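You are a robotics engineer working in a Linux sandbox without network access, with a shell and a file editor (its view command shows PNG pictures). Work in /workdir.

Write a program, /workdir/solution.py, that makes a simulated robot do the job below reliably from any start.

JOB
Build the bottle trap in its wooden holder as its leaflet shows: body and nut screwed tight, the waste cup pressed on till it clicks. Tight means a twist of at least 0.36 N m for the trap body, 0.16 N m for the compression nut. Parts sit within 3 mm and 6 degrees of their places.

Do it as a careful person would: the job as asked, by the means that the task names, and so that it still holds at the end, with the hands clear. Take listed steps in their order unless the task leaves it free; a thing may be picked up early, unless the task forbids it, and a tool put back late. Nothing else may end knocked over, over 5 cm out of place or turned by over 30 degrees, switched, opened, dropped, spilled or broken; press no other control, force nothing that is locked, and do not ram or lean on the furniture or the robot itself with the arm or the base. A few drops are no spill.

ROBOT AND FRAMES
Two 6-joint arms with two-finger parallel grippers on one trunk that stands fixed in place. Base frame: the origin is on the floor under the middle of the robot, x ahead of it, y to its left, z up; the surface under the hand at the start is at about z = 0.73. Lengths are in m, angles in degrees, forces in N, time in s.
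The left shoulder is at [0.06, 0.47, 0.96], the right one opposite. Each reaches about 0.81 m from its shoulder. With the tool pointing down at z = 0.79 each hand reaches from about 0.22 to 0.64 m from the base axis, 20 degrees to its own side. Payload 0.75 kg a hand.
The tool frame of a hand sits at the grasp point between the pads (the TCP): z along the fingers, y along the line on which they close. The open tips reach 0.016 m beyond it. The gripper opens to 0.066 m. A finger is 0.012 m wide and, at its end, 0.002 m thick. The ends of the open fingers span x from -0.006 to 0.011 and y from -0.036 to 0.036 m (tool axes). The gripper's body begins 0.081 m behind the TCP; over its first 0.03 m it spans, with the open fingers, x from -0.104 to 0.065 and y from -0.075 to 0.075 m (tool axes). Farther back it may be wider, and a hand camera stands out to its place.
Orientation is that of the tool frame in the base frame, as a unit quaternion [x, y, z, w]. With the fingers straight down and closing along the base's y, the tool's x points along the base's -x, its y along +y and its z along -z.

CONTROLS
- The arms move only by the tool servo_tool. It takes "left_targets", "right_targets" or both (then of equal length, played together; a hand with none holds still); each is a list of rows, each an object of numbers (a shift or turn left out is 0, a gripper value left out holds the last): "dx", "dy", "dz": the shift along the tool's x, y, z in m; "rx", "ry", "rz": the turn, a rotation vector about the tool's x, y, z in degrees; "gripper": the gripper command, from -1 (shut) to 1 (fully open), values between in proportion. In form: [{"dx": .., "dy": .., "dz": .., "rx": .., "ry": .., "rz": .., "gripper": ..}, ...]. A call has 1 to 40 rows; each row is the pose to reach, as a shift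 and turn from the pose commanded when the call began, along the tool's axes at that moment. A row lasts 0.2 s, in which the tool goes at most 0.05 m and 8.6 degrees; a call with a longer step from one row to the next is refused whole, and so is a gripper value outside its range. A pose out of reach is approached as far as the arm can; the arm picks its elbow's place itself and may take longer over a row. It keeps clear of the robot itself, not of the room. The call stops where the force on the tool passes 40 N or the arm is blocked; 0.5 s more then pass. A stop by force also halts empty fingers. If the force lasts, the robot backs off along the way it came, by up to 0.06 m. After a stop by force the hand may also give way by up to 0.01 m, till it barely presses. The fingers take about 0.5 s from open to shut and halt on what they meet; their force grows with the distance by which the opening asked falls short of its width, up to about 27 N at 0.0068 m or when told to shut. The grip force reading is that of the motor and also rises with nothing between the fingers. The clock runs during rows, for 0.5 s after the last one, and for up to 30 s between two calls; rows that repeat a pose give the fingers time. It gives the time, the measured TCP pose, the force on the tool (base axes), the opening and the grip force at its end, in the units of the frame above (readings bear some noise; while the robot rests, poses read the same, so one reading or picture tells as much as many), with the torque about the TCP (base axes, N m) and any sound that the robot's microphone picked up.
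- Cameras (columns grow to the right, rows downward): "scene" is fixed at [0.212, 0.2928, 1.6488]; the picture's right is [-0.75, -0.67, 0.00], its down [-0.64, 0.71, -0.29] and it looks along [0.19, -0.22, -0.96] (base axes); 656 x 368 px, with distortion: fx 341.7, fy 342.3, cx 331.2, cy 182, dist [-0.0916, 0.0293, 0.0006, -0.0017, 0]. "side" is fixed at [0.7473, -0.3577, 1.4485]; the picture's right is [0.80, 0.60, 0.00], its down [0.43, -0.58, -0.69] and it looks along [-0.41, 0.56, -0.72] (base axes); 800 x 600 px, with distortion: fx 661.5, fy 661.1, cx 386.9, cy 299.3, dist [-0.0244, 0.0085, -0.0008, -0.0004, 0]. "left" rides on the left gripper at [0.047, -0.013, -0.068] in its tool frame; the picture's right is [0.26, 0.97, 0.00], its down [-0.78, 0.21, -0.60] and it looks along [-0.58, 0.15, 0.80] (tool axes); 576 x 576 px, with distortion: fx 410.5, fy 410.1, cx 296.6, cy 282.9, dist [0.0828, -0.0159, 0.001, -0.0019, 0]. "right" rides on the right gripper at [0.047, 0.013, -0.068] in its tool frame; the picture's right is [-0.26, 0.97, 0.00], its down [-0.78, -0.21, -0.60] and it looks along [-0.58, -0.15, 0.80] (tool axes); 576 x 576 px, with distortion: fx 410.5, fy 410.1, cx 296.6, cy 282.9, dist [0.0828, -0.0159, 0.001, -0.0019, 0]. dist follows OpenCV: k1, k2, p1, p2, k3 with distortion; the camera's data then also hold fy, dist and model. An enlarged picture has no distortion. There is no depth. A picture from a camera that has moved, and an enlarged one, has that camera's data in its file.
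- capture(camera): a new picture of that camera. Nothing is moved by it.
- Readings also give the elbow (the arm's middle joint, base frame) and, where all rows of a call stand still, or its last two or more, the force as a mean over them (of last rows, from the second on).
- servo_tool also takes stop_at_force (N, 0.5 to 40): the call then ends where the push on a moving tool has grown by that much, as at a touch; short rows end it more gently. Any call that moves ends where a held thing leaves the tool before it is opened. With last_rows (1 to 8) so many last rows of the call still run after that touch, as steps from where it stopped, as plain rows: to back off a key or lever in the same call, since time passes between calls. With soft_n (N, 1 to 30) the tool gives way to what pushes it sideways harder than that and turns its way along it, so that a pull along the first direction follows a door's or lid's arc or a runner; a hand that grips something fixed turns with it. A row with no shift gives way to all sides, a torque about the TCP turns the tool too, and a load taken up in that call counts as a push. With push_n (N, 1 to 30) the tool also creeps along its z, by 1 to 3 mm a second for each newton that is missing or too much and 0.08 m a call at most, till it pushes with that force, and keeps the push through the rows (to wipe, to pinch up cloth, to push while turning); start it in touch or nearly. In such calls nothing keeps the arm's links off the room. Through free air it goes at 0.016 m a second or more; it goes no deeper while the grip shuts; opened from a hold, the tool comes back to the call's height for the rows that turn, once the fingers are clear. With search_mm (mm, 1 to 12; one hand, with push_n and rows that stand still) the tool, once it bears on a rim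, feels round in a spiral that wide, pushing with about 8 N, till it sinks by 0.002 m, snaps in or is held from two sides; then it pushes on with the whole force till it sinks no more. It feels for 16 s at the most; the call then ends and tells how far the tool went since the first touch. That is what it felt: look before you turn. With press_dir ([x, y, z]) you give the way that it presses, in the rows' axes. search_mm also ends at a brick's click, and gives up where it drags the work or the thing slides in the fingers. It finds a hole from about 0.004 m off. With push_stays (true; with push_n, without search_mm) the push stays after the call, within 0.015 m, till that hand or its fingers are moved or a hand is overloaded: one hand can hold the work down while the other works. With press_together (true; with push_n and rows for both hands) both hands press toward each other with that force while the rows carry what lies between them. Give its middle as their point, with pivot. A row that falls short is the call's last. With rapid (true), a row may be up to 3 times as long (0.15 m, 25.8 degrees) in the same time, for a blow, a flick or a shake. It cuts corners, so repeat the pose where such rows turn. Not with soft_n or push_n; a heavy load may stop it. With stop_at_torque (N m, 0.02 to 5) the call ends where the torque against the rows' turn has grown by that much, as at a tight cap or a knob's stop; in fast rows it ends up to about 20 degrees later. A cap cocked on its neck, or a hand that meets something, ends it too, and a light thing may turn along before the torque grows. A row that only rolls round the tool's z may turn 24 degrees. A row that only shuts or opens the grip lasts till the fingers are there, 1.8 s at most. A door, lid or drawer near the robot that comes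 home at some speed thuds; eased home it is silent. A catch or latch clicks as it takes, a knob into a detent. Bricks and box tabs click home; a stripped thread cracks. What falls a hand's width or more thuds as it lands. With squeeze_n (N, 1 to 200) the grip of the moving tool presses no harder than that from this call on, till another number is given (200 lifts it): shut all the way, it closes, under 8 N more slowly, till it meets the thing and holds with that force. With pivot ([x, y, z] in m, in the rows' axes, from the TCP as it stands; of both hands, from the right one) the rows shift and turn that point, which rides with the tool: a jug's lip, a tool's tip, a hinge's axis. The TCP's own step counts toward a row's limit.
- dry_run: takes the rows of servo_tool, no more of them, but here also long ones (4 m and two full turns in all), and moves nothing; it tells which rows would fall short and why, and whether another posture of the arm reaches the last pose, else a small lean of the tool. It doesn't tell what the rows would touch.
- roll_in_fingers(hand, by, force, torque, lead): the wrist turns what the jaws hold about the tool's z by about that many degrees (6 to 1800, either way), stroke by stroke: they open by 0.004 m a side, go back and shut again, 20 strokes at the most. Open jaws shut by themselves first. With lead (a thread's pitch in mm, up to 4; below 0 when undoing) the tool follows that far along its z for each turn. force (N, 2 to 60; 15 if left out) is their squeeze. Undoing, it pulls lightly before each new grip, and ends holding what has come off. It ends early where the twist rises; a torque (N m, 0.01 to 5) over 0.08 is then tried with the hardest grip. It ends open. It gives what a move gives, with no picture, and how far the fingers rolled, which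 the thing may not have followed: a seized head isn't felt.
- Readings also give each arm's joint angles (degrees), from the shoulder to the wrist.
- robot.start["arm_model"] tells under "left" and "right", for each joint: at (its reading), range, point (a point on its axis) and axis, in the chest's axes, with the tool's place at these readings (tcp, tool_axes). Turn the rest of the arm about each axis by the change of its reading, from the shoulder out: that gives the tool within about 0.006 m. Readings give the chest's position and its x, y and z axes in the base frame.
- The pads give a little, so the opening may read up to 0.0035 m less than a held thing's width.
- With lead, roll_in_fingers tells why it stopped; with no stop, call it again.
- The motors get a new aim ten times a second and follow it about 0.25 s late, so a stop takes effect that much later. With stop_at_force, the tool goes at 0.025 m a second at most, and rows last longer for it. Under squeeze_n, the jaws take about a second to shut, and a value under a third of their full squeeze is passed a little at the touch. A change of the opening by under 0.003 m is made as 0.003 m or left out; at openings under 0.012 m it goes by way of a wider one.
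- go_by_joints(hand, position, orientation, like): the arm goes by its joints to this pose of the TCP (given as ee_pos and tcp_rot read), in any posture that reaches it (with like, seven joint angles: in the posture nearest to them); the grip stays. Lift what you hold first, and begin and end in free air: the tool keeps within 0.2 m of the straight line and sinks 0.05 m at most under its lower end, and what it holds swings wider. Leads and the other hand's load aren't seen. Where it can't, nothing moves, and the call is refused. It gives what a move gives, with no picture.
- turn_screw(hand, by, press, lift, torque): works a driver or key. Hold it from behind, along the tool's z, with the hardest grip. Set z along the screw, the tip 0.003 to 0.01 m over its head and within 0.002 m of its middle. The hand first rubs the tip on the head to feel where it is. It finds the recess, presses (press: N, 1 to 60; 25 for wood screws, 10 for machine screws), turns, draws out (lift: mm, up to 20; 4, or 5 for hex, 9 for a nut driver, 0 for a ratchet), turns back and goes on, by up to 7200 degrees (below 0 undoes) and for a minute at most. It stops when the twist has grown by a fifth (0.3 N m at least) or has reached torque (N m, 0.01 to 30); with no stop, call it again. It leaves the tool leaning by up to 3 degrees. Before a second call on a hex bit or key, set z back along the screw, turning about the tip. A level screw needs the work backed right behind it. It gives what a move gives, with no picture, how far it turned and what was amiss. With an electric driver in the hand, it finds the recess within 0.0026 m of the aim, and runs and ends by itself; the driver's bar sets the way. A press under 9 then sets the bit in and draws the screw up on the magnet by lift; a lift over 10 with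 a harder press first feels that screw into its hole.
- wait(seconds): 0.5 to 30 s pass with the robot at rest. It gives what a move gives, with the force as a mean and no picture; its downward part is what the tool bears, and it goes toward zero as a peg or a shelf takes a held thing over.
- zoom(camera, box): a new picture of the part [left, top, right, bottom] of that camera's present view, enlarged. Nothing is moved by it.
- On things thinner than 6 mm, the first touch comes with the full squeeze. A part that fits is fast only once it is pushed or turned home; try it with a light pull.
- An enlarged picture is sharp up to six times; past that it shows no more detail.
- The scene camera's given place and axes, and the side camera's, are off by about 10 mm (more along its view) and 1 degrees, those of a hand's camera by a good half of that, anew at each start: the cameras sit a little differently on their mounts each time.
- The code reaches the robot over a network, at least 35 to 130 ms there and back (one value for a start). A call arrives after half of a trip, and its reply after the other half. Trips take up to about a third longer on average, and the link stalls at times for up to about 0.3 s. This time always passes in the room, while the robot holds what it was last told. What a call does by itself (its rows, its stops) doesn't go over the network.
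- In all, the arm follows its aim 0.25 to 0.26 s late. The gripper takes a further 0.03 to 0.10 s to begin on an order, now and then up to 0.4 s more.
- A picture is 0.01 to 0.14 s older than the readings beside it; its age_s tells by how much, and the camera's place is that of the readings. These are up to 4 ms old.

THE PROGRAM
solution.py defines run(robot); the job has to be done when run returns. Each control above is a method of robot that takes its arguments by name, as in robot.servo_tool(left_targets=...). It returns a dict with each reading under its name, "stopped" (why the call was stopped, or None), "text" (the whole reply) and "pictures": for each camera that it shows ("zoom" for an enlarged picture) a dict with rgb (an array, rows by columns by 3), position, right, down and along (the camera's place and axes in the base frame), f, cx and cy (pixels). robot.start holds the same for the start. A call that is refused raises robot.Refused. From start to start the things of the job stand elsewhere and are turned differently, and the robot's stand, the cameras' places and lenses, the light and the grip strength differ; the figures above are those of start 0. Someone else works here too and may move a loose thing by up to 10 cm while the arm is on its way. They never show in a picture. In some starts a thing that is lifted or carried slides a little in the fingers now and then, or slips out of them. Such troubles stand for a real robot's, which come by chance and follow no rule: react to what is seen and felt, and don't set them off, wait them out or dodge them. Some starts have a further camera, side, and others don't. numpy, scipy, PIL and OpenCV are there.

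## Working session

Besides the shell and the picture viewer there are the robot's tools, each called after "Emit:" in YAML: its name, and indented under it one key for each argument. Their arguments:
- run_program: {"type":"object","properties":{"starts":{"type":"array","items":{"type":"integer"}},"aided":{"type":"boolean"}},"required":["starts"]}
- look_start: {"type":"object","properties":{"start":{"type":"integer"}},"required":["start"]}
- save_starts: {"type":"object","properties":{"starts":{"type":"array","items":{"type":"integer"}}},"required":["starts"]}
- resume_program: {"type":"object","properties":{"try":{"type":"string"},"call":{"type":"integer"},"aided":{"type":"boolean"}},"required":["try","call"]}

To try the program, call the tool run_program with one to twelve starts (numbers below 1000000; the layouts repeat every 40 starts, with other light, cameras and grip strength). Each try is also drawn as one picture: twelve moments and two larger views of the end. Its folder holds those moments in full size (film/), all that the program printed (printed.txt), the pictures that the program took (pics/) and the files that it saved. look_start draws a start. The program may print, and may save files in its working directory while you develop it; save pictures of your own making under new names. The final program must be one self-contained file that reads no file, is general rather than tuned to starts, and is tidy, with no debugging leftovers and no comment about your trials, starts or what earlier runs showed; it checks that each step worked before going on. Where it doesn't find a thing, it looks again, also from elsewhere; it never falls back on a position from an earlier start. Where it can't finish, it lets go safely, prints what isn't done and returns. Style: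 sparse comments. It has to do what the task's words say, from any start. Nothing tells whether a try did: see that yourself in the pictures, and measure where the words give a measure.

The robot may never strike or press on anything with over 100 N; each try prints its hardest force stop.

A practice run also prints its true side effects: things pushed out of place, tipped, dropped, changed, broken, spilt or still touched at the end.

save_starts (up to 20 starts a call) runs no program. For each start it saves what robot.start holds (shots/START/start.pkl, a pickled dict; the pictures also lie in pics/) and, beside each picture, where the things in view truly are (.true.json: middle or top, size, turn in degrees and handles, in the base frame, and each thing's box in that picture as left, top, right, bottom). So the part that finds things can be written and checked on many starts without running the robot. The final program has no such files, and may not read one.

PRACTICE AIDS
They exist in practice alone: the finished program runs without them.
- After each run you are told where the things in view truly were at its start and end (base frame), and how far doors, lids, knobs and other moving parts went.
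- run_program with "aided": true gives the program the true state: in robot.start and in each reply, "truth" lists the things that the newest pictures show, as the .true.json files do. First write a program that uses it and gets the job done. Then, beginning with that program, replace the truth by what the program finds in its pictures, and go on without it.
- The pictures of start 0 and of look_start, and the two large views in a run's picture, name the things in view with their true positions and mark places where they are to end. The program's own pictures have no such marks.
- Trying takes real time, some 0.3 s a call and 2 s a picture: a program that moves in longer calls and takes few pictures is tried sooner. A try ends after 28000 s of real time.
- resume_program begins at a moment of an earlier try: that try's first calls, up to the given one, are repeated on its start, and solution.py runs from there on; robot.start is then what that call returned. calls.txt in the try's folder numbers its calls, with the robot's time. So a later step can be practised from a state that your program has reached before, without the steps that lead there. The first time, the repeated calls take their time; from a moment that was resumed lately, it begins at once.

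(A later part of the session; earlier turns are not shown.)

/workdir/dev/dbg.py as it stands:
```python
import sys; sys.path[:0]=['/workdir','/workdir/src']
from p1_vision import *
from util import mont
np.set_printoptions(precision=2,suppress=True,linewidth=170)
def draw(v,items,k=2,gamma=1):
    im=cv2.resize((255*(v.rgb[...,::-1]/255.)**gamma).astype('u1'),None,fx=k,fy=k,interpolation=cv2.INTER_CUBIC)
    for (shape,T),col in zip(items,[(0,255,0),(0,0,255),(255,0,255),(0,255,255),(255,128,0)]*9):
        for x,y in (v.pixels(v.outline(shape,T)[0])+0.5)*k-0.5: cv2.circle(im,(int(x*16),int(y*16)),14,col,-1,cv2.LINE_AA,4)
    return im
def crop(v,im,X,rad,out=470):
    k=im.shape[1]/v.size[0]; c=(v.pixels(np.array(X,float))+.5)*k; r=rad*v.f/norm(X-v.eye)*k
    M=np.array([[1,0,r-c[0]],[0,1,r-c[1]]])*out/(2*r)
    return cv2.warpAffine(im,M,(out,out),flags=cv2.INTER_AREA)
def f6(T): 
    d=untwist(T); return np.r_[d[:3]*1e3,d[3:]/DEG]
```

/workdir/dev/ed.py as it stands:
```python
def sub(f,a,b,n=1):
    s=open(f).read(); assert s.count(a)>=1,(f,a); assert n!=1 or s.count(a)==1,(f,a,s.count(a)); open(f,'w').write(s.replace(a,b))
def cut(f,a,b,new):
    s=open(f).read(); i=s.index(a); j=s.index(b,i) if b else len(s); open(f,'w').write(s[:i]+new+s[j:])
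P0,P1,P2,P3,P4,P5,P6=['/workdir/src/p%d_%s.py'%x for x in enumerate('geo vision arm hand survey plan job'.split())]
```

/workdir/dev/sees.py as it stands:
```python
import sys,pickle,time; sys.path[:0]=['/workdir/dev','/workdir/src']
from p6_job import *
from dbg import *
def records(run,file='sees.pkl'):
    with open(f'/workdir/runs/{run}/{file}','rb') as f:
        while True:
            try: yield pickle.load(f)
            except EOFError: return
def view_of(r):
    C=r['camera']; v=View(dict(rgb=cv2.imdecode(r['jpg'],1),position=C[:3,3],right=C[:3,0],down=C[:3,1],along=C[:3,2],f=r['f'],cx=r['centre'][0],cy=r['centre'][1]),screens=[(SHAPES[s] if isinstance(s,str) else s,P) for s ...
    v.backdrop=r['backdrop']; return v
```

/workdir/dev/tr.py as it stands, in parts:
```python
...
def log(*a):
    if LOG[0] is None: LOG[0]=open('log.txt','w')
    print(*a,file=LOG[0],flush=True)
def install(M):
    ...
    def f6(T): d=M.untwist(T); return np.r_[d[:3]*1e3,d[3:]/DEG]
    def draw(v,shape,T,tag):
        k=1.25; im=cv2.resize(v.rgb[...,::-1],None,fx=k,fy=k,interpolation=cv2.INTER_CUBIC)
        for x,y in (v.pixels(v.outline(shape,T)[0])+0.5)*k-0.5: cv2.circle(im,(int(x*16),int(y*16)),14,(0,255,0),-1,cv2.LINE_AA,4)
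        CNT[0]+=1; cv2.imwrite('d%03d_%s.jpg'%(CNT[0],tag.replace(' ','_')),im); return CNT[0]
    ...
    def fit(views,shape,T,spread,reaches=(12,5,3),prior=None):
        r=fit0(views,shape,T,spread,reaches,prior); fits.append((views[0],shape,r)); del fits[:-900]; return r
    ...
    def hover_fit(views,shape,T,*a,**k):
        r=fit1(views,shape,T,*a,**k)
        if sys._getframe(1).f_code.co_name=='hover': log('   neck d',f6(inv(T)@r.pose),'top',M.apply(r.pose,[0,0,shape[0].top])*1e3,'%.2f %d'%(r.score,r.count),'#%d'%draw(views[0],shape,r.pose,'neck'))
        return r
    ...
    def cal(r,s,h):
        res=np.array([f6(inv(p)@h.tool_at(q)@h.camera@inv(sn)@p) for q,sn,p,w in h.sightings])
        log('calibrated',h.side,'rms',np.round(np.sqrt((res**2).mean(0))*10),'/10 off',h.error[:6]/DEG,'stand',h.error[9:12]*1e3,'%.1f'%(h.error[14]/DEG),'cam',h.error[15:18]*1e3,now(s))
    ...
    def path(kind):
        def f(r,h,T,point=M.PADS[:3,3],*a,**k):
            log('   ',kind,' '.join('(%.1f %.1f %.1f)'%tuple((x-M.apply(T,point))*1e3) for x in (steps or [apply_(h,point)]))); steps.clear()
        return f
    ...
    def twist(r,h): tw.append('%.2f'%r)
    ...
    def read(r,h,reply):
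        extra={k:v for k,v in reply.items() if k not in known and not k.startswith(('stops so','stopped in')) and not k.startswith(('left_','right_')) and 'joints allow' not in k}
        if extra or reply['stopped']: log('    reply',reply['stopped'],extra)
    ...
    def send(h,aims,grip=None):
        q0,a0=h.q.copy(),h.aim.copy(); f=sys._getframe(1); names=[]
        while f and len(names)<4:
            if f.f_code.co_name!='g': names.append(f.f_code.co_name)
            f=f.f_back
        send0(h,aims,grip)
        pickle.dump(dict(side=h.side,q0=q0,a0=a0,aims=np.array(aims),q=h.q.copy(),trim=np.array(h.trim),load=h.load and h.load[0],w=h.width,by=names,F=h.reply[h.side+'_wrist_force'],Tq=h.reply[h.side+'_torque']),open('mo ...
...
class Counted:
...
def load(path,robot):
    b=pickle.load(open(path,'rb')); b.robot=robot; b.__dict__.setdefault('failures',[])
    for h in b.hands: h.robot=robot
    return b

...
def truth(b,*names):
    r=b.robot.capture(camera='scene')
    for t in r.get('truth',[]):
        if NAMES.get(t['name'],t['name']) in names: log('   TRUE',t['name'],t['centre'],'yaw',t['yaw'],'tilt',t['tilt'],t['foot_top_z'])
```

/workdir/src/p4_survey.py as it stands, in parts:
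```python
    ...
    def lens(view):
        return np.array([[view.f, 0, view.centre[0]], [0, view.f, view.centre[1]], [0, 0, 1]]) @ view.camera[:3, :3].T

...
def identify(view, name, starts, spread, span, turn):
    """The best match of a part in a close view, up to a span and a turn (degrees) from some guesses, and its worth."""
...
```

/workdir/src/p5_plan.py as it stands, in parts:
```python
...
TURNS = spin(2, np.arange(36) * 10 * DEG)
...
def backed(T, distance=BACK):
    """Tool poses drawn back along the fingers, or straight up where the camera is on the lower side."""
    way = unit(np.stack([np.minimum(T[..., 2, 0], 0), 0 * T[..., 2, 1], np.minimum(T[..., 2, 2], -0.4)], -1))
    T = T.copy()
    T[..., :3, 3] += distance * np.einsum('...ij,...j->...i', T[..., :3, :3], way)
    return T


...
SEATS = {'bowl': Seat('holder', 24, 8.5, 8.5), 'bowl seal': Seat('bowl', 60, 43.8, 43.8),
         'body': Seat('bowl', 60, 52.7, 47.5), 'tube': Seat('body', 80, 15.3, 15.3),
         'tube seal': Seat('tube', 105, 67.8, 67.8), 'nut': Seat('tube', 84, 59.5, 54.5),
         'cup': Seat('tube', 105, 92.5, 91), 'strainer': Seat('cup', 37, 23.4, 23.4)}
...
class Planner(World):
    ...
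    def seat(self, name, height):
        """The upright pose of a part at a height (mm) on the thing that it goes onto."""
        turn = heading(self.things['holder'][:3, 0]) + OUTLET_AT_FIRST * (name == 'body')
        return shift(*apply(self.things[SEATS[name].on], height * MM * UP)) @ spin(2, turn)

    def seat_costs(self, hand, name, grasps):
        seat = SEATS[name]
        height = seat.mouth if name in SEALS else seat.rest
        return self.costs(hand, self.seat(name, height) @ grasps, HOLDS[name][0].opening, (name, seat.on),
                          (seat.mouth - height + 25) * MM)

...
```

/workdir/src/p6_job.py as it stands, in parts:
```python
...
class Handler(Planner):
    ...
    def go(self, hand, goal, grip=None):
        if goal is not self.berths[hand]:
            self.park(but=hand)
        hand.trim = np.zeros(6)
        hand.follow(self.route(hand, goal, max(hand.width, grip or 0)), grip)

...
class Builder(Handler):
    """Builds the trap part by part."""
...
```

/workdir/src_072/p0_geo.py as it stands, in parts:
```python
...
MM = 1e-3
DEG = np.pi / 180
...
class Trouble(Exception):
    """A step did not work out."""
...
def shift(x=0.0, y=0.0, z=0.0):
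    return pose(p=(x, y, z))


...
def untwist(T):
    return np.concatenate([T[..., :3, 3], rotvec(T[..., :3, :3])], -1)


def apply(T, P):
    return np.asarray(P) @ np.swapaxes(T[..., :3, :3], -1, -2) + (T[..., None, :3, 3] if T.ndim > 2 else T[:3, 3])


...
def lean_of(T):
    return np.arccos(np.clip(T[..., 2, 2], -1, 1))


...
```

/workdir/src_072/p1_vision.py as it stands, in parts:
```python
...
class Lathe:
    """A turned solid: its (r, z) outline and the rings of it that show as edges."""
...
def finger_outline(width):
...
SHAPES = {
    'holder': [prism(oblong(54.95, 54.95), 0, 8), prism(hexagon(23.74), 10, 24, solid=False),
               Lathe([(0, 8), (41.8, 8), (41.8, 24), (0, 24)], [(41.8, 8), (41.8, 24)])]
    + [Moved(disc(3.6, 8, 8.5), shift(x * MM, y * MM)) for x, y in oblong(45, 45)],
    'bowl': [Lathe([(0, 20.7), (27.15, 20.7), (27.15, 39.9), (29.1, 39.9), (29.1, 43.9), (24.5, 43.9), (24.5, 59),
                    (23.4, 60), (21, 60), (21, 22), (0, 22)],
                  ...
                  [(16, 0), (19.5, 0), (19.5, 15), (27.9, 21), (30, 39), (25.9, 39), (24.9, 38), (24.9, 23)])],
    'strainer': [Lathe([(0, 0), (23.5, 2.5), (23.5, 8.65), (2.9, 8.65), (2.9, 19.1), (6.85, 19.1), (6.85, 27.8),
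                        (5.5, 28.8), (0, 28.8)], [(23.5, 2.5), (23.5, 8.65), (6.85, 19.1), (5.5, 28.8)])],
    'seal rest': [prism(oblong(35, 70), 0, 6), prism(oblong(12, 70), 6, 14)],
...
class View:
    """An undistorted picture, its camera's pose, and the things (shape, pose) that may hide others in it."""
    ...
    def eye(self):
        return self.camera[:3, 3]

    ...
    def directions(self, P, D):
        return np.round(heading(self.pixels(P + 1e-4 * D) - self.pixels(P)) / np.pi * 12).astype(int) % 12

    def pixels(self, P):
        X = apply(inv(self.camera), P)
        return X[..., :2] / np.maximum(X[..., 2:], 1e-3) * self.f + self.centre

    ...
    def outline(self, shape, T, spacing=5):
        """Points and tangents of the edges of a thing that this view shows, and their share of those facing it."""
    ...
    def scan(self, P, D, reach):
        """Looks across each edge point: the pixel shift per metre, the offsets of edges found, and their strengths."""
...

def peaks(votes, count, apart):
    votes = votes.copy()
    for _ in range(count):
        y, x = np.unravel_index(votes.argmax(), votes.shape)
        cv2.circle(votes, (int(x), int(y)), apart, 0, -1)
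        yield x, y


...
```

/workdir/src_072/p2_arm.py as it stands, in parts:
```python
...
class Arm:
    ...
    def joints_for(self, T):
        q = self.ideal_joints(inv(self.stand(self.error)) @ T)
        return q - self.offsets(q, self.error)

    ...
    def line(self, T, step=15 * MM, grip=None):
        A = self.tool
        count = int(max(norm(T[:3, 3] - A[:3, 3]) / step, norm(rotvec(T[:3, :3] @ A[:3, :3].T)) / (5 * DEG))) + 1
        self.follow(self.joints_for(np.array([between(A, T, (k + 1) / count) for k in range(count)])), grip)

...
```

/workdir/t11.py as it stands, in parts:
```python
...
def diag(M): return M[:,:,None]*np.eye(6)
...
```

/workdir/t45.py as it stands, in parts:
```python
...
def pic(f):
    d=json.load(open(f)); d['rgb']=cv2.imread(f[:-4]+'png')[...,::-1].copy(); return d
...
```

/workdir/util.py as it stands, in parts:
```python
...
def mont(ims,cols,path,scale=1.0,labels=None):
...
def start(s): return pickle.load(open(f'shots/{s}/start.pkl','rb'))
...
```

View /workdir/v/a.png

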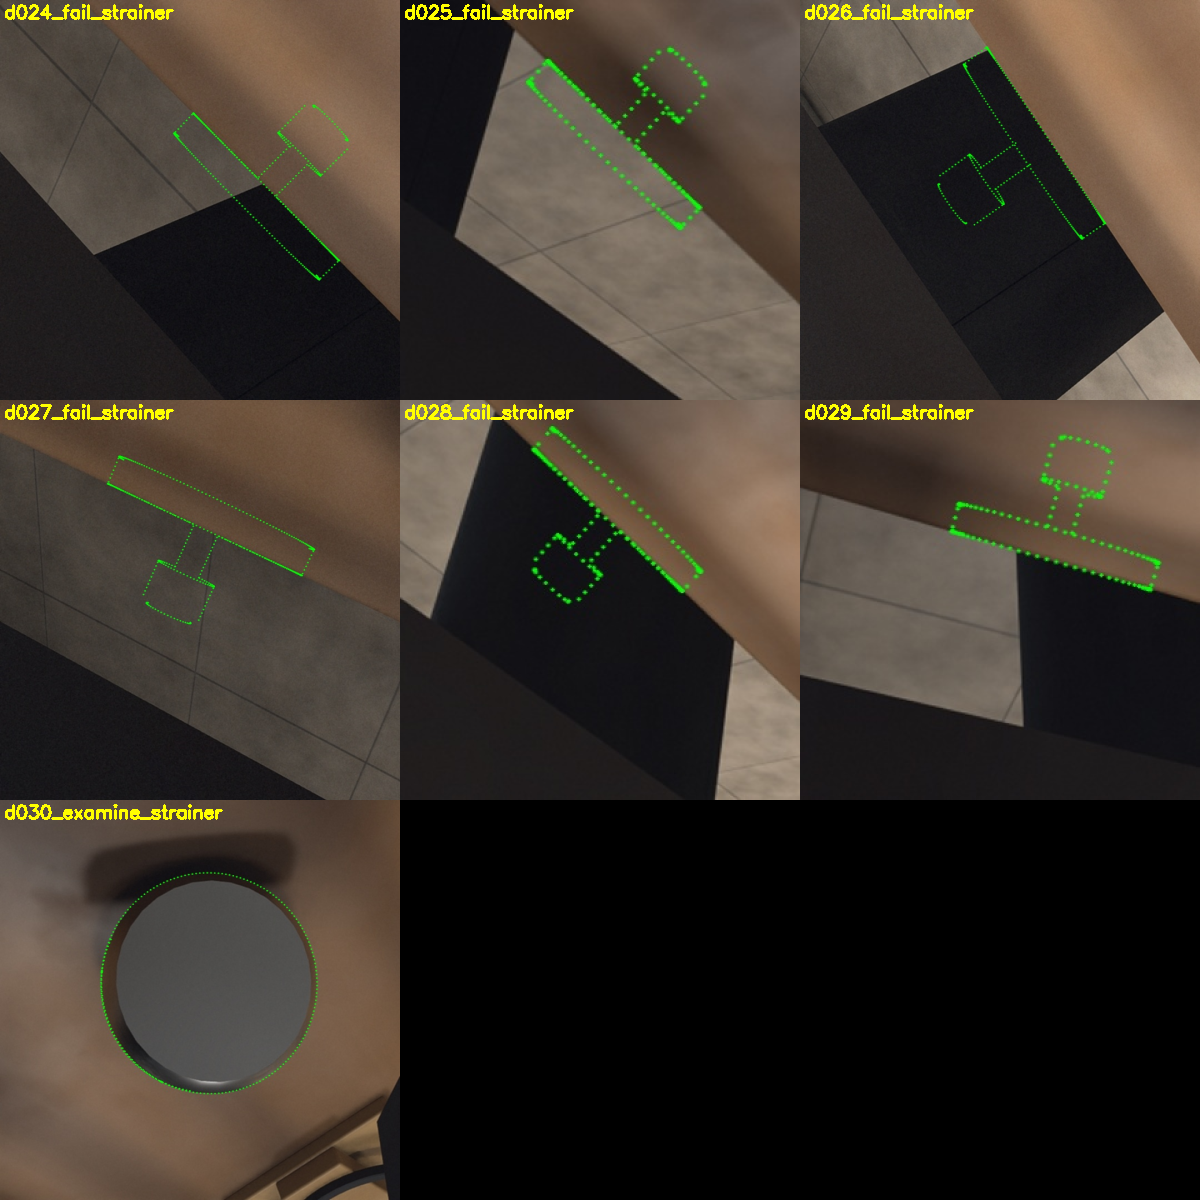

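```bash
cd /workdir; grep -n "fit(\[" src/*.py | wc -l; grep -n "fit(" src/*.py | grep -v "fit(\[" ; cat t43.py; grep -n "fit\b\|fit(" dev/*.py t4[0-7].py t27.py | cut -c1-140
```

```text
10
src/p1_vision.py:306:def fit(views, shape, T, spread, reaches=(12, 5, 3), prior=None):
src/p2_arm.py:103:        def misfit(x):
import sys,glob,time; sys.path[:0]=['dev','src']
from sees import *
names=sys.argv[1].split(',')
for d in sorted(glob.glob('runs/%s*/sees.pkl'%sys.argv[2])):
    run=d.split('/')[1]; o=[]
    for r in records(run):
        if r['name'] not in names or r['T'] is None: continue
        st=r['starts']; st=[st[0]]+[S for S in st[1:] if r['name']!='body' or r['caller']=='examine' or abs(heading((inv(st[0])@S)[:3,0]))<0.1]
        sp=np.array(r['args'][0],float); sp[5]=1e-4
        T,w=identify(view_of(r),r['name'],st,sp,r['args'][1],42 if r['caller'][:2] in('ex','in') else 6); d=f6(inv(r['T'])@T)
        o.append('%s %.2f %.1f %.0f/%.0f'%(r['caller'][:2],w,norm(d[:3]),heading((inv(st[0])@T)[:3,0])/DEG,heading((inv(st[0])@r['T'])[:3,0])/DEG))
    if o: print(run,' | '.join(o))
dev/ex.py:24:        f=fit([v],SHAPES['holder'],f.pose,[.01]*3+[.04]*3)
dev/ex.py:56:    f=search(v,SHAPES[name],T,spread,span,level); f=fit([v],SHAPES[name],f.pose,spread,(4,3))
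dev/ex.py:84:    """fit with squash along the closing axis"""
dev/ex.py:96:        f=fit([v],sh,T,[.002]*3+[.05,.05,1e-4],(16,8,4,3)); out.append((f.score,sq,gx,f,sh))
dev/tr.py:29:    fits=[]; fit0=M.fit
dev/tr.py:30:    def fit(views,shape,T,spread,reaches=(12,5,3),prior=None):
dev/tr.py:33:        if getattr(m,'fit',None) is fit0: m.fit=fit
dev/tr.py:38:    fit1=fit
dev/tr.py:39:    def hover_fit(views,shape,T,*a,**k):
dev/tr.py:43:    M.fit=hover_fit
dev/vis0.py:94:def fit(v,shape,T,sig,reach=(12,5,3),step=None,mask=None):
t42.py:6:    F=[fit([view],SHAPES[name][1:],T@spin(2,a*DEG),[0.2*MM]*3+[1e-3,1e-3,0.1],(4,3)) for a in range(-span,span,6)]
```

```bash
cd /workdir; cat > e.py <<'EOF'
import sys,re; sys.path[:0]=['dev']
from ed import *
cut(P1,"def fit(views","def peaks(",'''def fit(view, shape, T, spread, reaches=(12, 5, 3)):
    """Moves a shape onto the edges in a view. spread: how unsure its pose is, as a twist in its own axes."""
    prior, stiffness = T, np.diag(np.array(spread, float) ** -2)
    for reach in reaches:
        P, D, share = view.outline(shape, T)
        if not len(P):
            return Fit(T, 0.0, 0, 0.0, np.zeros((6, 6)))
        gain, offsets, strength = view.scan(P, D, reach)
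        gain = gain @ T[:3, :3]
        J = np.c_[gain, np.cross(apply(inv(T), P), gain)]
        so_far, d = untwist(inv(prior) @ T), np.zeros(6)
        for blur in np.geomspace(reach / 2, max(0.6, reach / 6), 8):
            gaps = offsets - (J @ d)[:, None]
            votes = strength * np.exp(-0.5 * (gaps / blur) ** 2)
            total = votes.sum(1)
            weighted = J.T * (0.3 * total / (total + 0.2) / blur ** 2)
            pull = weighted @ ((votes * gaps).sum(1) / (total + 1e-12))
            d += np.linalg.solve(weighted @ J + stiffness, pull - stiffness @ (so_far + d))
        T = T @ twist(d)
    leeway = np.maximum(1, 0.15 * MM * norm(gain, axis=1))[:, None]
    hits = (strength * np.exp(-0.5 * ((offsets - (J @ d)[:, None]) / leeway) ** 2)).max(1)
    ways = np.cos((view.directions(P, D)[:, None] - np.arange(12)) * np.pi / 12) ** 2 + 0.01
    weakest = (hits @ ways / ways.sum(0)).min()  # one straight edge alone is no match
    return Fit(T, min(hits.mean(), weakest + 0.2), len(hits), share, weighted @ J)


''')
for f in (P1,P4,P6):
    s=open(f).read(); s=re.sub(r'fit\(\[(\w+)\],',r'fit(\1,',s); open(f,'w').write(s)
sub(P1,"""[Lathe([(0, 0), (23.5, 2.5), (23.5, 8.65), (2.9, 8.65), (2.9, 19.1), (6.85, 19.1), (6.85, 27.8),
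                        (5.5, 28.8), (0, 28.8)], [(23.5, 2.5), (23.5, 8.65), (6.85, 19.1), (5.5, 28.8)])],""",
"""[Lathe([(0, 0), (21, 0), (23.5, 2.5), (23.5, 8.65), (2.9, 8.65), (2.9, 19.1), (6.85, 19.1),
                        (6.85, 27.8), (5.5, 28.8), (0, 28.8)],
                       [(21, 0), (23.5, 2.5), (23.5, 8.65), (6.85, 19.1), (5.5, 28.8)])],""")
sub('dev/tr.py',"def fit(views,shape,T,spread,reaches=(12,5,3),prior=None):\n        r=fit0(views,shape,T,spread,reaches,prior); fits.append((views[0],shape,r))","def fit(views,shape,T,spread,reaches=(12,5,3)):\n        r=fit0(views,shape,T,spread,reaches); fits.append((views,shape,r))")
sub('dev/tr.py',"draw(views[0],shape,r.pose,'neck')","draw(views,shape,r.pose,'neck')")
EOF
python e.py; cat dev/sees.py; cat > t48.py <<'EOF'
import sys,glob,time; sys.path[:0]=['dev','src']
from sees import *
from collections import defaultdict
S=defaultdict(list)
for d in sorted(glob.glob('runs/%s*/sees.pkl'%sys.argv[1])):
    run=d.split('/')[1]
    for r in records(run):
        if r['T'] is None: continue
        v=view_of(r); sh=SHAPES[r['name']]; sp=np.array(r['args'][0],float)
        f=fit(v,sh,r['T'],sp,(4,3)); P,D,_=v.outline(sh,f.pose); g,o,s=v.scan(P,D,3)
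        hits=(s*np.exp(-.5*(o/np.maximum(1,.15e-3*norm(g,axis=1))[:,None])**2)).max(1)
        S[r['name']].append((f.score,hits.mean(),norm(f6(inv(r['T'])@f.pose)[:3])))
        if f.score<hits.mean()-.04: print(run,r['n'],r['name'],r['caller'],'%.2f %.2f'%(f.score,hits.mean()))
for n,a in S.items(): a=np.array(a); print(n,len(a),np.percentile(a[:,0],[0,5,50]).round(2),np.percentile(a[:,1],[0,5,50]).round(2),a[:,2].max().round(2))
EOF
python t48.py 07
```

```text
import sys,pickle,time; sys.path[:0]=['/workdir/dev','/workdir/src']
from p6_job import *
from dbg import *
def records(run,file='sees.pkl'):
    with open(f'/workdir/runs/{run}/{file}','rb') as f:
        while True:
            try: yield pickle.load(f)
            except EOFError: return
def view_of(r):
    C=r['camera']; v=View(dict(rgb=cv2.imdecode(r['jpg'],1),position=C[:3,3],right=C[:3,0],down=C[:3,1],along=C[:3,2],f=r['f'],cx=r['centre'][0],cy=r['centre'][1]),screens=[(SHAPES[s] if isinstance(s,str) else s,P) for s,P in r['screens']])
    v.backdrop=r['backdrop']; return v
bowl 91 [0.64 0.68 0.76] [0.64 0.68 0.76] 0.09
bowl seal 112 [0.64 0.71 0.83] [0.62 0.71 0.83] 0.1
body 146 [0.53 0.66 0.73] [0.53 0.66 0.73] 0.64
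tube 74 [0.54 0.71 0.79] [0.54 0.71 0.79] 0.26
tube seal 131 [0.67 0.77 0.9 ] [0.67 0.77 0.9 ] 0.21
nut 148 [0.61 0.7  0.79] [0.61 0.7  0.79] 0.22
cup 91 [0.57 0.7  0.83] [0.57 0.7  0.83] 0.16
strainer 74 [0.48 0.57 0.85] [0.48 0.57 0.85] 1.07
```

```bash
cd /workdir; cat > t49.py <<'EOF'
import sys,glob,time; sys.path[:0]=['dev','src']
from sees import *
from util import mont
ims=[]
for r in records('074_start44'):
    if r['name']!='strainer' or r['n'] not in (24,25,26,27,28,29,30,95,96,97,98): continue
    v=view_of(r); T,w=identify(v,r['name'],r['starts'],r['args'][0],r['args'][1],6)
    print(r['n'],'%.2f'%w,'lean %.1f'%(lean_of(T)/DEG),(apply(T,MIDDLE['strainer'])*1e3).round(1))
    if r['n']>=30:
        im=v.rgb[...,::-1].copy()
        for x,y in v.pixels(v.outline(SHAPES['strainer'],T)[0]): cv2.circle(im,(int(x*16),int(y*16)),14,(0,255,0),-1,cv2.LINE_AA,4)
        ims.append(im)
mont(ims[:4],4,'v/a.png',0.75)
EOF
python t49.py; python t27.py 'range(0,10,2)' | cut -d'}' -f2- | cut -c1-200
```

```text
24 0.56 lean 90.0 [197.4 -39.3 762.2]
25 0.42 lean 143.7 [192.9 -28.1 760. ]
26 0.55 lean 89.9 [201.4  -6.1 760.4]
27 0.46 lean 48.3 [216.7 161.8 752.9]
28 0.43 lean 90.2 [198.5 177.7 745.8]
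29 0.29 lean 108.1 [216.6 178.4 748.8]
30 0.75 lean 131.5 [317.5   0.5 744.5]
95 0.61 lean 131.4 [317.8   0.9 744.9]
96 0.64 lean 132.1 [317.6   1.1 744.8]
97 0.66 lean 131.4 [317.8   0.6 790. ]
98 0.81 lean 0.2 [310.   69.1 745.3]
 bowl 0.74/0.39 bowl seal 0.96/0.37 body 0.77/0.66 tube 0.78/0.48 tube seal 0.88/0.42 nut 0.76/0.40 cup 0.85/0.49 strainer 0.92/0.64
 bowl 0.73/0.31 bowl seal 0.91/0.41 body 0.75/0.34 tube 0.83/0.51 tube seal 0.88/0.39 nut 0.77/0.45 cup 0.86/0.47 strainer 0.90/0.54
 bowl 0.71/0.37 bowl seal 0.97/0.45 body 0.77/0.68 tube 0.80/0.53 tube seal 0.90/0.40 nut 0.74/0.49 cup 0.79/0.56 strainer 0.92/0.55
 bowl 0.74/0.31 bowl seal 0.92/0.34 body 0.66/0.35 tube 0.82/0.48 tube seal 0.82/0.36 nut 0.77/0.40 cup 0.83/0.53 strainer 0.90/0.47
 bowl 0.79/0.38 bowl seal 0.97/0.41 body 0.71/0.61 tube 0.80/0.39 tube seal 0.90/0.42 nut 0.75/0.47 cup 0.83/0.63 strainer 0.95/0.52
```

View /workdir/v/a.png

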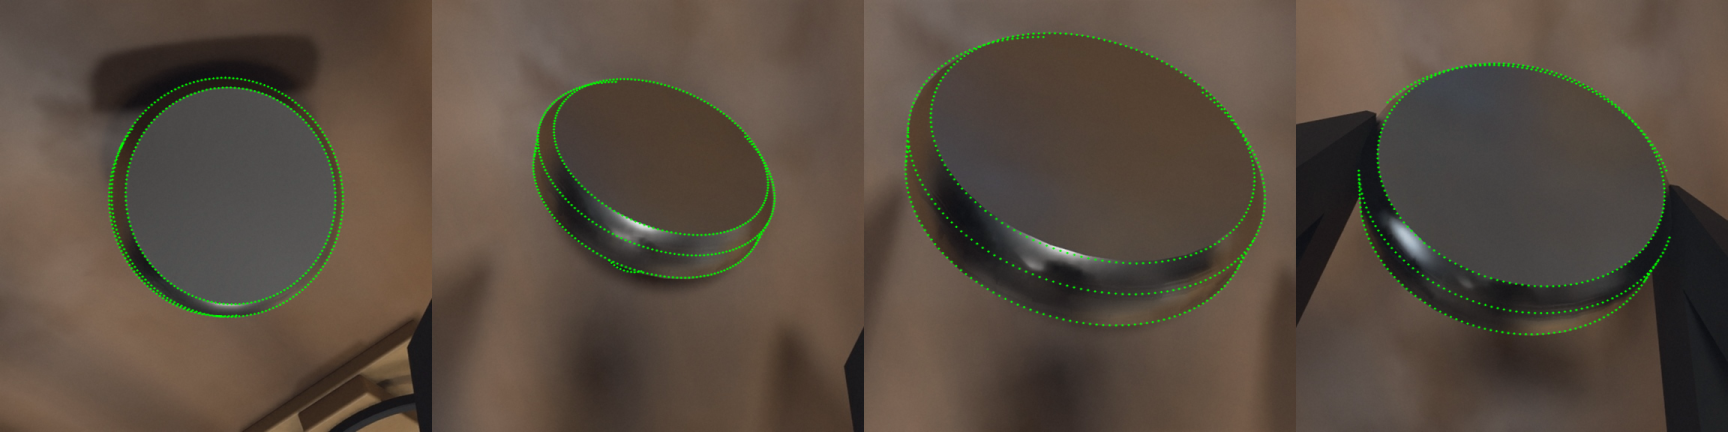

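```bash
cd /workdir; cat > t49.py <<'EOF'
import sys,glob,time; sys.path[:0]=['dev','src']
from sees import *
np.set_printoptions(precision=2,suppress=True,linewidth=190)
for r in records('074_start44'):
    if r['name']!='strainer' or r['n'] not in (24,26,95): continue
    v=view_of(r); T,w=identify(v,r['name'],r['starts'],r['args'][0],r['args'][1],6); sh=SHAPES['strainer']
    P,D,_=v.outline(sh,T); g,o,s=v.scan(P,D,3)
    hits=(s*np.exp(-.5*(o/np.maximum(1,.15e-3*norm(g,axis=1))[:,None])**2)).max(1); k=v.directions(P,D)
    L=norm(v.pixels(P+1e-4*D)-v.pixels(P),axis=1); L/=L.max()
    print(r['n'],w,np.bincount(k,minlength=12),np.bincount(k,hits,12)/(np.bincount(k,minlength=12)+1e-9),'len-weighted',hits@L/L.sum())
    ways=np.cos((k[:,None]-np.arange(12))*np.pi/12)**2+.01; print(hits@ways/ways.sum(0))
EOF
python t49.py
```

```text
24 0.5619924583987312 [ 12   4   4   0  31  32   1   2   6  10 285 105] [0.31 0.43 0.26 0.   0.36 0.4  0.3  0.02 0.36 0.29 0.71 0.37] len-weighted 0.5789011707502787
[0.57 0.55 0.5  0.43 0.38 0.44 0.53 0.58 0.6  0.6  0.6  0.59]
26 0.5472608103584311 [  8   5   3   3  50   8   3   2   6  12 316  62] [0.31 0.24 0.44 0.32 0.33 0.35 0.36 0.51 0.46 0.5  0.66 0.31] len-weighted 0.5536844184197824
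[0.57 0.53 0.48 0.4  0.35 0.43 0.53 0.57 0.59 0.6  0.59 0.58]
95 0.6120182449818041 [44 44 45 44 39 29 24 32 30 24 30 37] [0.47 0.58 0.73 0.61 0.68 0.53 0.57 0.75 0.77 0.53 0.51 0.61] len-weighted 0.6099272736182533
[0.59 0.6  0.61 0.62 0.63 0.64 0.64 0.64 0.62 0.61 0.59 0.59]
```

```bash
cd /workdir; cat > t48.py <<'EOF'
import sys,glob,time; sys.path[:0]=['dev','src']
from sees import *
from collections import defaultdict
S=defaultdict(list)
for d in sorted(glob.glob('runs/%s*/sees.pkl'%sys.argv[1])):
    run=d.split('/')[1]
    for r in records(run):
        if r['T'] is None: continue
        v=view_of(r); sh=SHAPES[r['name']]
        P,D,_=v.outline(sh,r['T']); g,o,s=v.scan(P,D,3)
        hits=(s*np.exp(-.5*(o/np.maximum(1,.15e-3*norm(g,axis=1))[:,None])**2)).max(1)
        ways=np.cos((v.directions(P,D)[:,None]-np.arange(12))*np.pi/12)**2+.01
        S[r['name']].append((hits.mean(),(hits@ways/ways.sum(0)).min()))
for n,a in S.items(): a=np.array(a); print(n,len(a),np.percentile(a[:,0]-a[:,1],[50,95,100]).round(2),np.percentile(a[:,1],[0,5,50]).round(2))
EOF
python t48.py 07 2>&1 | sed 's/\. /.0/g'; cat dev/dbg.py | head -5
```

```text
bowl 91 [0.02 0.05 0.12] [0.6  0.65 0.74]
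bowl seal 112 [0.02 0.06 0.07] [0.59 0.68 0.82]
body 146 [0.02 0.04 0.07] [0.49 0.62 0.71]
tube 74 [0.03 0.06 0.09] [0.45 0.64 0.77]
tube seal 131 [0.01 0.04 0.11] [0.56 0.74 0.89]
nut 148 [0.02 0.06 0.2 ] [0.5  0.66 0.77]
cup 91 [0.02 0.04 0.12] [0.53 0.66 0.81]
strainer 74 [0.02 0.06 0.08] [0.44 0.5  0.83]
import sys; sys.path[:0]=['/workdir','/workdir/src']
from p1_vision import *
from util import mont
np.set_printoptions(precision=2,suppress=True,linewidth=170)
def draw(v,items,k=2,gamma=1):
```

```bash
cd /workdir; sed -i 's/weakest + 0.2)/weakest + 0.08)/' src/p1_vision.py; cat > t50.py <<'EOF'
from t45 import *
import tr,p6_job,p1_vision,p3_hand
for run in sorted(glob.glob('runs/07[12]*')):
    b=tr.load(run+'/cal.pkl',None); o=[]
    for h in b.hands:
        vs=[View(pic(f)) for f in sorted(glob.glob(run+'/pics/0*_%s.json'%h.side))[1:10]]
        rgb=np.median([v.rgb for v in vs],0).astype('u1')
        view=View(dict({k:h.lens[k] for k in ('position','right','down','along','f','cx','cy')},rgb=rgb),h.mount)
        f=fit(view,finger_outline(.066),np.eye(4),[5*MM]*3+[.5*DEG]*3,(4,3)); P,D,_=view.outline(finger_outline(.066),f.pose); g,of,s=view.scan(P,D,3)
        o.append('%d %.2f/%.2f'%(len(vs),f.score,(s*np.exp(-.5*(of/np.maximum(1,.15e-3*norm(g,axis=1))[:,None])**2)).max(1).mean()))
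    print(run,o)
EOF
python t50.py; python t43.py bowl,body 072_start4[024] | cut -c1-400; python t27.py 'range(1,10,2)' | cut -d'}' -f2- | cut -c1-200
```

```text
runs/071_start14 ['9 0.98/0.98', '9 0.96/0.96']
runs/071_start15 ['9 0.97/0.97', '9 0.98/0.98']
runs/071_start19 ['9 0.98/0.98', '8 0.98/0.98']
runs/072_start40 ['9 0.97/0.97', '9 0.97/0.98']
runs/072_start42 ['9 0.98/0.98', '9 0.97/0.97']
runs/072_start44 ['9 0.98/0.98', '9 0.99/0.99']
runs/072_start46 ['9 0.98/0.98', '8 0.98/0.98']
runs/072_start48 ['9 0.98/0.98', '9 0.98/0.98']
runs/072_start52 ['9 0.98/0.98', '9 0.98/0.98']
072_start40 ex 0.83 0.0 -21/-21 | sp 0.75 0.0 0/0 | sp 0.75 0.0 0/0 | ch 0.75 0.0 0/0 | ch 0.71 0.0 0/0 | ex 0.80 0.0 -0/0 | sp 0.77 0.0 1/1 | sp 0.77 0.1 -1/-1 | ch 0.82 0.0 -0/-0 | ch 0.83 0.0 -0/-0 | ex 0.78 0.0 0/0 | sp 0.71 0.0 -1/-1 | sp 0.74 0.0 -0/-0 | ex 0.77 0.0 8/8 | sp 0.72 0.0 -1/-1 | sp 0.70 0.4 0/-0 | ex 0.71 0.0 11/11
072_start42 ex 0.79 0.0 -0/-0 | ex 0.77 0.0 -0/0 | sp 0.78 0.0 0/0 | sp 0.79 0.0 0/0 | ch 0.81 0.0 0/0 | ch 0.79 0.0 0/0 | ex 0.79 0.0 0/0 | sp 0.73 0.0 1/1 | sp 0.78 0.0 -1/-0 | ch 0.79 0.0 -0/0 | ch 0.81 0.0 -0/-0 | ex 0.77 0.0 -0/0 | sp 0.75 0.1 0/1 | sp 0.76 0.0 0/0 | ex 0.71 0.1 -1/-1 | sp 0.81 0.0 0/0 | sp 0.80 0.0 0/0 | ex 0.73 0.3 5/5
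072_start44 ex 0.76 0.0 0/0 | sp 0.78 0.0 -0/-0 | sp 0.79 0.0 0/0 | ch 0.83 0.0 0/0 | ch 0.82 0.0 0/0 | ex 0.80 0.0 0/0 | sp 0.74 0.0 3/3 | sp 0.75 0.0 0/0 | ch 0.75 0.0 0/0 | ch 0.73 0.0 -0/-0 | ex 0.66 0.0 -0/-0 | sp 0.72 0.0 1/1 | sp 0.73 0.0 -0/-0 | ex 0.73 0.0 -1/-1 | sp 0.77 0.0 0/0 | sp 0.76 0.0 -0/-0 | ex 0.72 0.0 4/4
 bowl 0.77/0.33 bowl seal 0.93/0.53 body 0.79/0.68 tube 0.81/0.44 tube seal 0.84/0.35 nut 0.80/0.34 cup 0.83/0.46 strainer 0.92/0.51
 bowl 0.73/0.40 bowl seal 0.92/0.36 body 0.76/0.40 tube 0.77/0.50 tube seal 0.94/0.38 nut 0.77/0.41 cup 0.83/0.48 strainer 0.87/0.51
 bowl 0.75/0.43 bowl seal 0.98/0.39 body 0.76/0.33 tube 0.79/0.69 tube seal 0.97/0.36 nut 0.78/0.52 cup 0.82/0.58 strainer 0.85/0.57
 bowl 0.85/0.42 bowl seal 0.98/0.50 body 0.81/0.52 tube 0.82/0.51 tube seal 0.91/0.40 nut 0.79/0.55 cup 0.85/0.70 strainer 0.90/0.59
 bowl 0.74/0.45 bowl seal 0.98/0.35 body 0.75/0.36 tube 0.80/0.67 tube seal 0.96/0.41 nut 0.79/0.39 cup 0.86/0.54 strainer 0.91/0.59
```

```bash
cd /workdir; cat > dev/over.py <<'EOF'
import sys; sys.path[:0]=['/workdir/dev','/workdir/src']
import tr, p6_job as M, pickle
from p6_job import *
def run(robot):
    tr.install(M); robot=tr.Counted(robot); done=set()
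    rng=np.random.default_rng(int(robot.start['left_ee_pos'][0]*1e4))
    insert=Builder.insert
    def dropping(job,hand):
        name,place=hand.load
        if name in done: return insert(job,hand)
        done.add(name); seat=SEATS[name]
        cost=job.seat_costs(hand,name,TURNS@inv(place)); a=rng.uniform(0,6.3); r=rng.uniform(0.008,0.06)
        T=shift(r*np.cos(a),r*np.sin(a))@job.seat(name,seat.mouth+30)@TURNS[cost.argmin()]@inv(place)
        job.go(hand,hand.joints_for(T)); tr.log('DROP',name,'aside %.0f'%(r*1e3))
        hand.send([hand.aim]*3,OPEN); hand.line(backed(hand.tool,0.02)); tr.truth(job,name)
        raise Trouble('scripted drop')
    Builder.insert=dropping
    M.run(robot)
EOF
cp dev/over.py solution.py
```

```text
(no output)
```

Emit:
run_program:
  starts: [41,43,45]
  aided: true

```text
start 41: the program ran to its end; ended at 2219 s after 1979 calls; force stops 0; side effects: none; picture: runs/075_start41/film.png
truly, at the start (base frame, m): trap bowl middle [0.607, -0.086, 0.76], turned -13.0 degrees; bowl seal middle [0.347, -0.006, 0.746], turned -80.0 degrees; inlet tube middle [0.395, -0.231, 0.782], turned 7.0 degrees; tube seal middle [0.361, -0.084, 0.747], turned -80.0 degrees; basket strainer middle [0.367, 0.097, 0.744], turned 102.0 degrees; trap body middle [0.595, 0.13, 0.756], turned 166.0 degrees; compression nut middle [0.478, 0.092, 0.742], turned 161.0 degrees; waste cup middle [0.581, -0.261, 0.749], turned 91.0 degrees; seal rest middle [0.353, -0.04, 0.737], turned 10.0 degrees; tube stand middle [0.575, -0.185, 0.747], turned -90.0 degrees; soap tank middle [0.36, 0.26, 0.753], turned -90.0 degrees; drip dish middle [0.445, 0.26, 0.738], turned -90.0 degrees; bristle head middle [0.54, 0.26, 0.749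], turned -90.0 degrees; tank cap middle [0.615, 0.26, 0.739], turned -90.0 degrees
truly, at the end (base frame, m): trap bowl middle [0.485, -0.059, 0.768], turned 90.0 degrees; bowl seal middle [0.5, -0.048, 0.784], turned -50.0 degrees; inlet tube middle [0.395, -0.231, 0.782], turned 7.0 degrees; tube seal middle [0.361, -0.084, 0.747], turned -80.0 degrees; basket strainer middle [0.367, 0.136, 0.744], turned 41.0 degrees; trap body middle [0.595, 0.13, 0.756], turned 166.0 degrees; compression nut middle [0.478, 0.092, 0.742], turned 161.0 degrees; waste cup middle [0.581, -0.261, 0.749], turned 91.0 degrees; plate divider middle [0.425, -0.63, 0.778], turned -90.0 degrees; plate divider middle [0.465, -0.63, 0.778], turned -90.0 degrees; green tea towel middle [0.451, 0.609, 0.754], its own corners [[0.445, 0.627, 0.733], [0.539, 0.499, 0.745], [0.37, 0.534, 0.733], [0.411, 0.742, 0.733]], 23% lying open; plate divider middle [0.505, -0.63, 0.778], turned -90.0 degrees; divider block middle [0.505, -0.63, 0.741], turned -90.0 degrees; plate divider middle [0.545, -0.63, 0.778], turned -90.0 degrees
Trouble: scripted drop
Trouble: scripted drop
Trouble: the left arm was stopped: stopped in row 7 (left hand): the held thing left the tool; the commanded pose is now the measured one
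Trouble: no hand can bring the bowl seal to its seat
Trouble: no hand can bring the bowl seal to its seat
Trouble: no hand can bring the bowl seal to its seat
Trouble: no hand can bring the bowl seal to its seat
Trouble: no hand can bring the bowl seal to its seat
Trouble: no hand can bring the bowl seal to its seat
Trouble: the left arm was stopped: stopped in row 6 (left hand): the held thing left the tool; the commanded pose is now the measured one
Trouble: no hand can bring the bowl seal to its seat
Not fitted: bowl seal, body, tube, tube seal, nut, cup, strainer

start 43: the program ran to its end; ended at 1437 s after 806 calls; force stops 0; side effects: bt bowl on the floor; picture: runs/075_start43/film.png
truly, at the start (base frame, m): trap bowl middle [0.582, 0.186, 0.76], turned 3.0 degrees; bowl seal middle [0.312, -0.036, 0.746], turned -84.0 degrees; inlet tube middle [0.368, -0.077, 0.753], turned 93.0 degrees; tube seal middle [0.321, -0.116, 0.747], turned -84.0 degrees; basket strainer middle [0.397, 0.053, 0.744], turned -53.0 degrees; trap body middle [0.656, -0.016, 0.756], turned 50.0 degrees; compression nut middle [0.672, -0.255, 0.742], turned -95.0 degrees; waste cup middle [0.669, -0.127, 0.749], turned -128.0 degrees; soap tank middle [0.36, 0.26, 0.753], turned -90.0 degrees; seal rest middle [0.316, -0.071, 0.737], turned 6.0 degrees; drip dish middle [0.445, 0.26, 0.738], turned -90.0 degrees; bristle head middle [0.54, 0.26, 0.749], turned -90.0 degrees; tube stand middle [0.575, -0.185, 0.747], turned -90.0 degrees; tank cap middle [0.615, 0.26, 0.739], turned -90.0 degrees
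truly, at the end (base frame, m): trap bowl middle [0.907, 0.781, 0.028], turned -13.0 degrees; bowl seal middle [0.306, -0.04, 0.746], turned -80.0 degrees; inlet tube middle [0.368, -0.077, 0.753], turned 93.0 degrees; tube seal middle [0.321, -0.116, 0.747], turned -84.0 degrees; basket strainer middle [0.398, 0.053, 0.744], turned -54.0 degrees; trap body middle [0.656, -0.016, 0.756], turned 50.0 degrees; compression nut middle [0.672, -0.255, 0.742], turned -95.0 degrees; waste cup middle [0.669, -0.127, 0.749], turned -128.0 degrees; plate divider middle [0.425, -0.63, 0.778], turned -90.0 degrees; plate divider middle [0.465, -0.63, 0.778], turned -90.0 degrees; green tea towel middle [0.451, 0.609, 0.754], its own corners [[0.445, 0.627, 0.733], [0.539, 0.499, 0.745], [0.37, 0.534, 0.733], [0.411, 0.742, 0.733]], 23% lying open; plate divider middle [0.505, -0.63, 0.778], turned -90.0 degrees; divider block middle [0.505, -0.63, 0.741], turned -90.0 degrees; plate divider middle [0.545, -0.63, 0.778], turned -90.0 degrees
Trouble: scripted drop
Trouble: the bowl is nowhere to be seen
Trouble: the bowl is nowhere to be seen
Trouble: the bowl is nowhere to be seen
Trouble: the bowl is nowhere to be seen
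Trouble: the bowl is nowhere to be seen
Trouble: the bowl is nowhere to be seen
Trouble: the bowl is nowhere to be seen
Trouble: the bowl is nowhere to be seen
Trouble: the bowl is nowhere to be seen
Not fitted: bowl, bowl seal, body, tube, tube seal, nut, cup, strainer

start 45: the program ran to its end; ended at 1057 s after 629 calls; force stops 0; side effects: none; picture: runs/075_start45/film.png
truly, at the start (base frame, m): trap bowl middle [0.432, 0.151, 0.76], turned -14.0 degrees; bowl seal middle [0.289, 0.11, 0.746], turned -100.0 degrees; inlet tube middle [0.374, -0.063, 0.782], turned -23.0 degrees; tube seal middle [0.275, 0.031, 0.747], turned -100.0 degrees; basket strainer middle [0.316, 0.222, 0.744], turned -90.0 degrees; trap body middle [0.487, 0.25, 0.756], turned 176.0 degrees; compression nut middle [0.274, -0.185, 0.742], turned -154.0 degrees; waste cup middle [0.578, 0.059, 0.749], turned 4.0 degrees; seal rest middle [0.283, 0.075, 0.737], turned -10.0 degrees; tube stand middle [0.525, -0.085, 0.747], turned -90.0 degrees; soap tank middle [0.31, 0.36, 0.753], turned -90.0 degrees; drip dish middle [0.395, 0.36, 0.738], turned -90.0 degrees; bristle head middle [0.49, 0.36, 0.749], turned -90.0 degrees; tank cap middle [0.565, 0.36, 0.739], turned -90.0 degrees
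truly, at the end (base frame, m): trap bowl middle [0.435, 0.04, 0.768], turned -89.0 degrees; bowl seal middle [0.456, 0.07, 0.766], turned -14.0 degrees; inlet tube middle [0.377, -0.072, 0.782], turned -19.0 degrees; tube seal middle [0.275, 0.031, 0.747], turned -100.0 degrees; basket strainer middle [0.316, 0.222, 0.744], turned -90.0 degrees; trap body middle [0.487, 0.25, 0.756], turned 176.0 degrees; compression nut middle [0.274, -0.185, 0.742], turned -154.0 degrees; waste cup middle [0.578, 0.059, 0.749], turned 4.0 degrees; plate divider middle [0.375, -0.53, 0.778], turned -90.0 degrees; green tea towel middle [0.401, 0.709, 0.754], its own corners [[0.395, 0.727, 0.733], [0.489, 0.599, 0.745], [0.32, 0.634, 0.733], [0.361, 0.842, 0.733]], 23% lying open; plate divider middle [0.415, -0.53, 0.778], turned -90.0 degrees; plate divider middle [0.455, -0.53, 0.778], turned -90.0 degrees; plate divider middle [0.495, -0.53, 0.778], turned -90.0 degrees; divider block middle [0.455, -0.53, 0.741], turned -90.0 degrees; soap tank middle [0.31, 0.36, 0.753], turned -90.0 degrees; plate divider middle [0.535, -0.53, 0.778], turned -90.0 degrees
Trouble: scripted drop
Trouble: scripted drop
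Trouble: the bowl seal is not where it was
Trouble: the bowl seal is not where it should be
Trouble: the bowl seal is not home
Trouble: the bowl seal is not where it should be
Trouble: the bowl seal is nowhere to be seen
Trouble: the bowl seal is not home
Trouble: the bowl seal is not where it should be
Trouble: the bowl seal is not home
Trouble: the bowl seal is not where it should be
Not fitted: bowl seal, body, tube, tube seal, nut, cup, strainer
```

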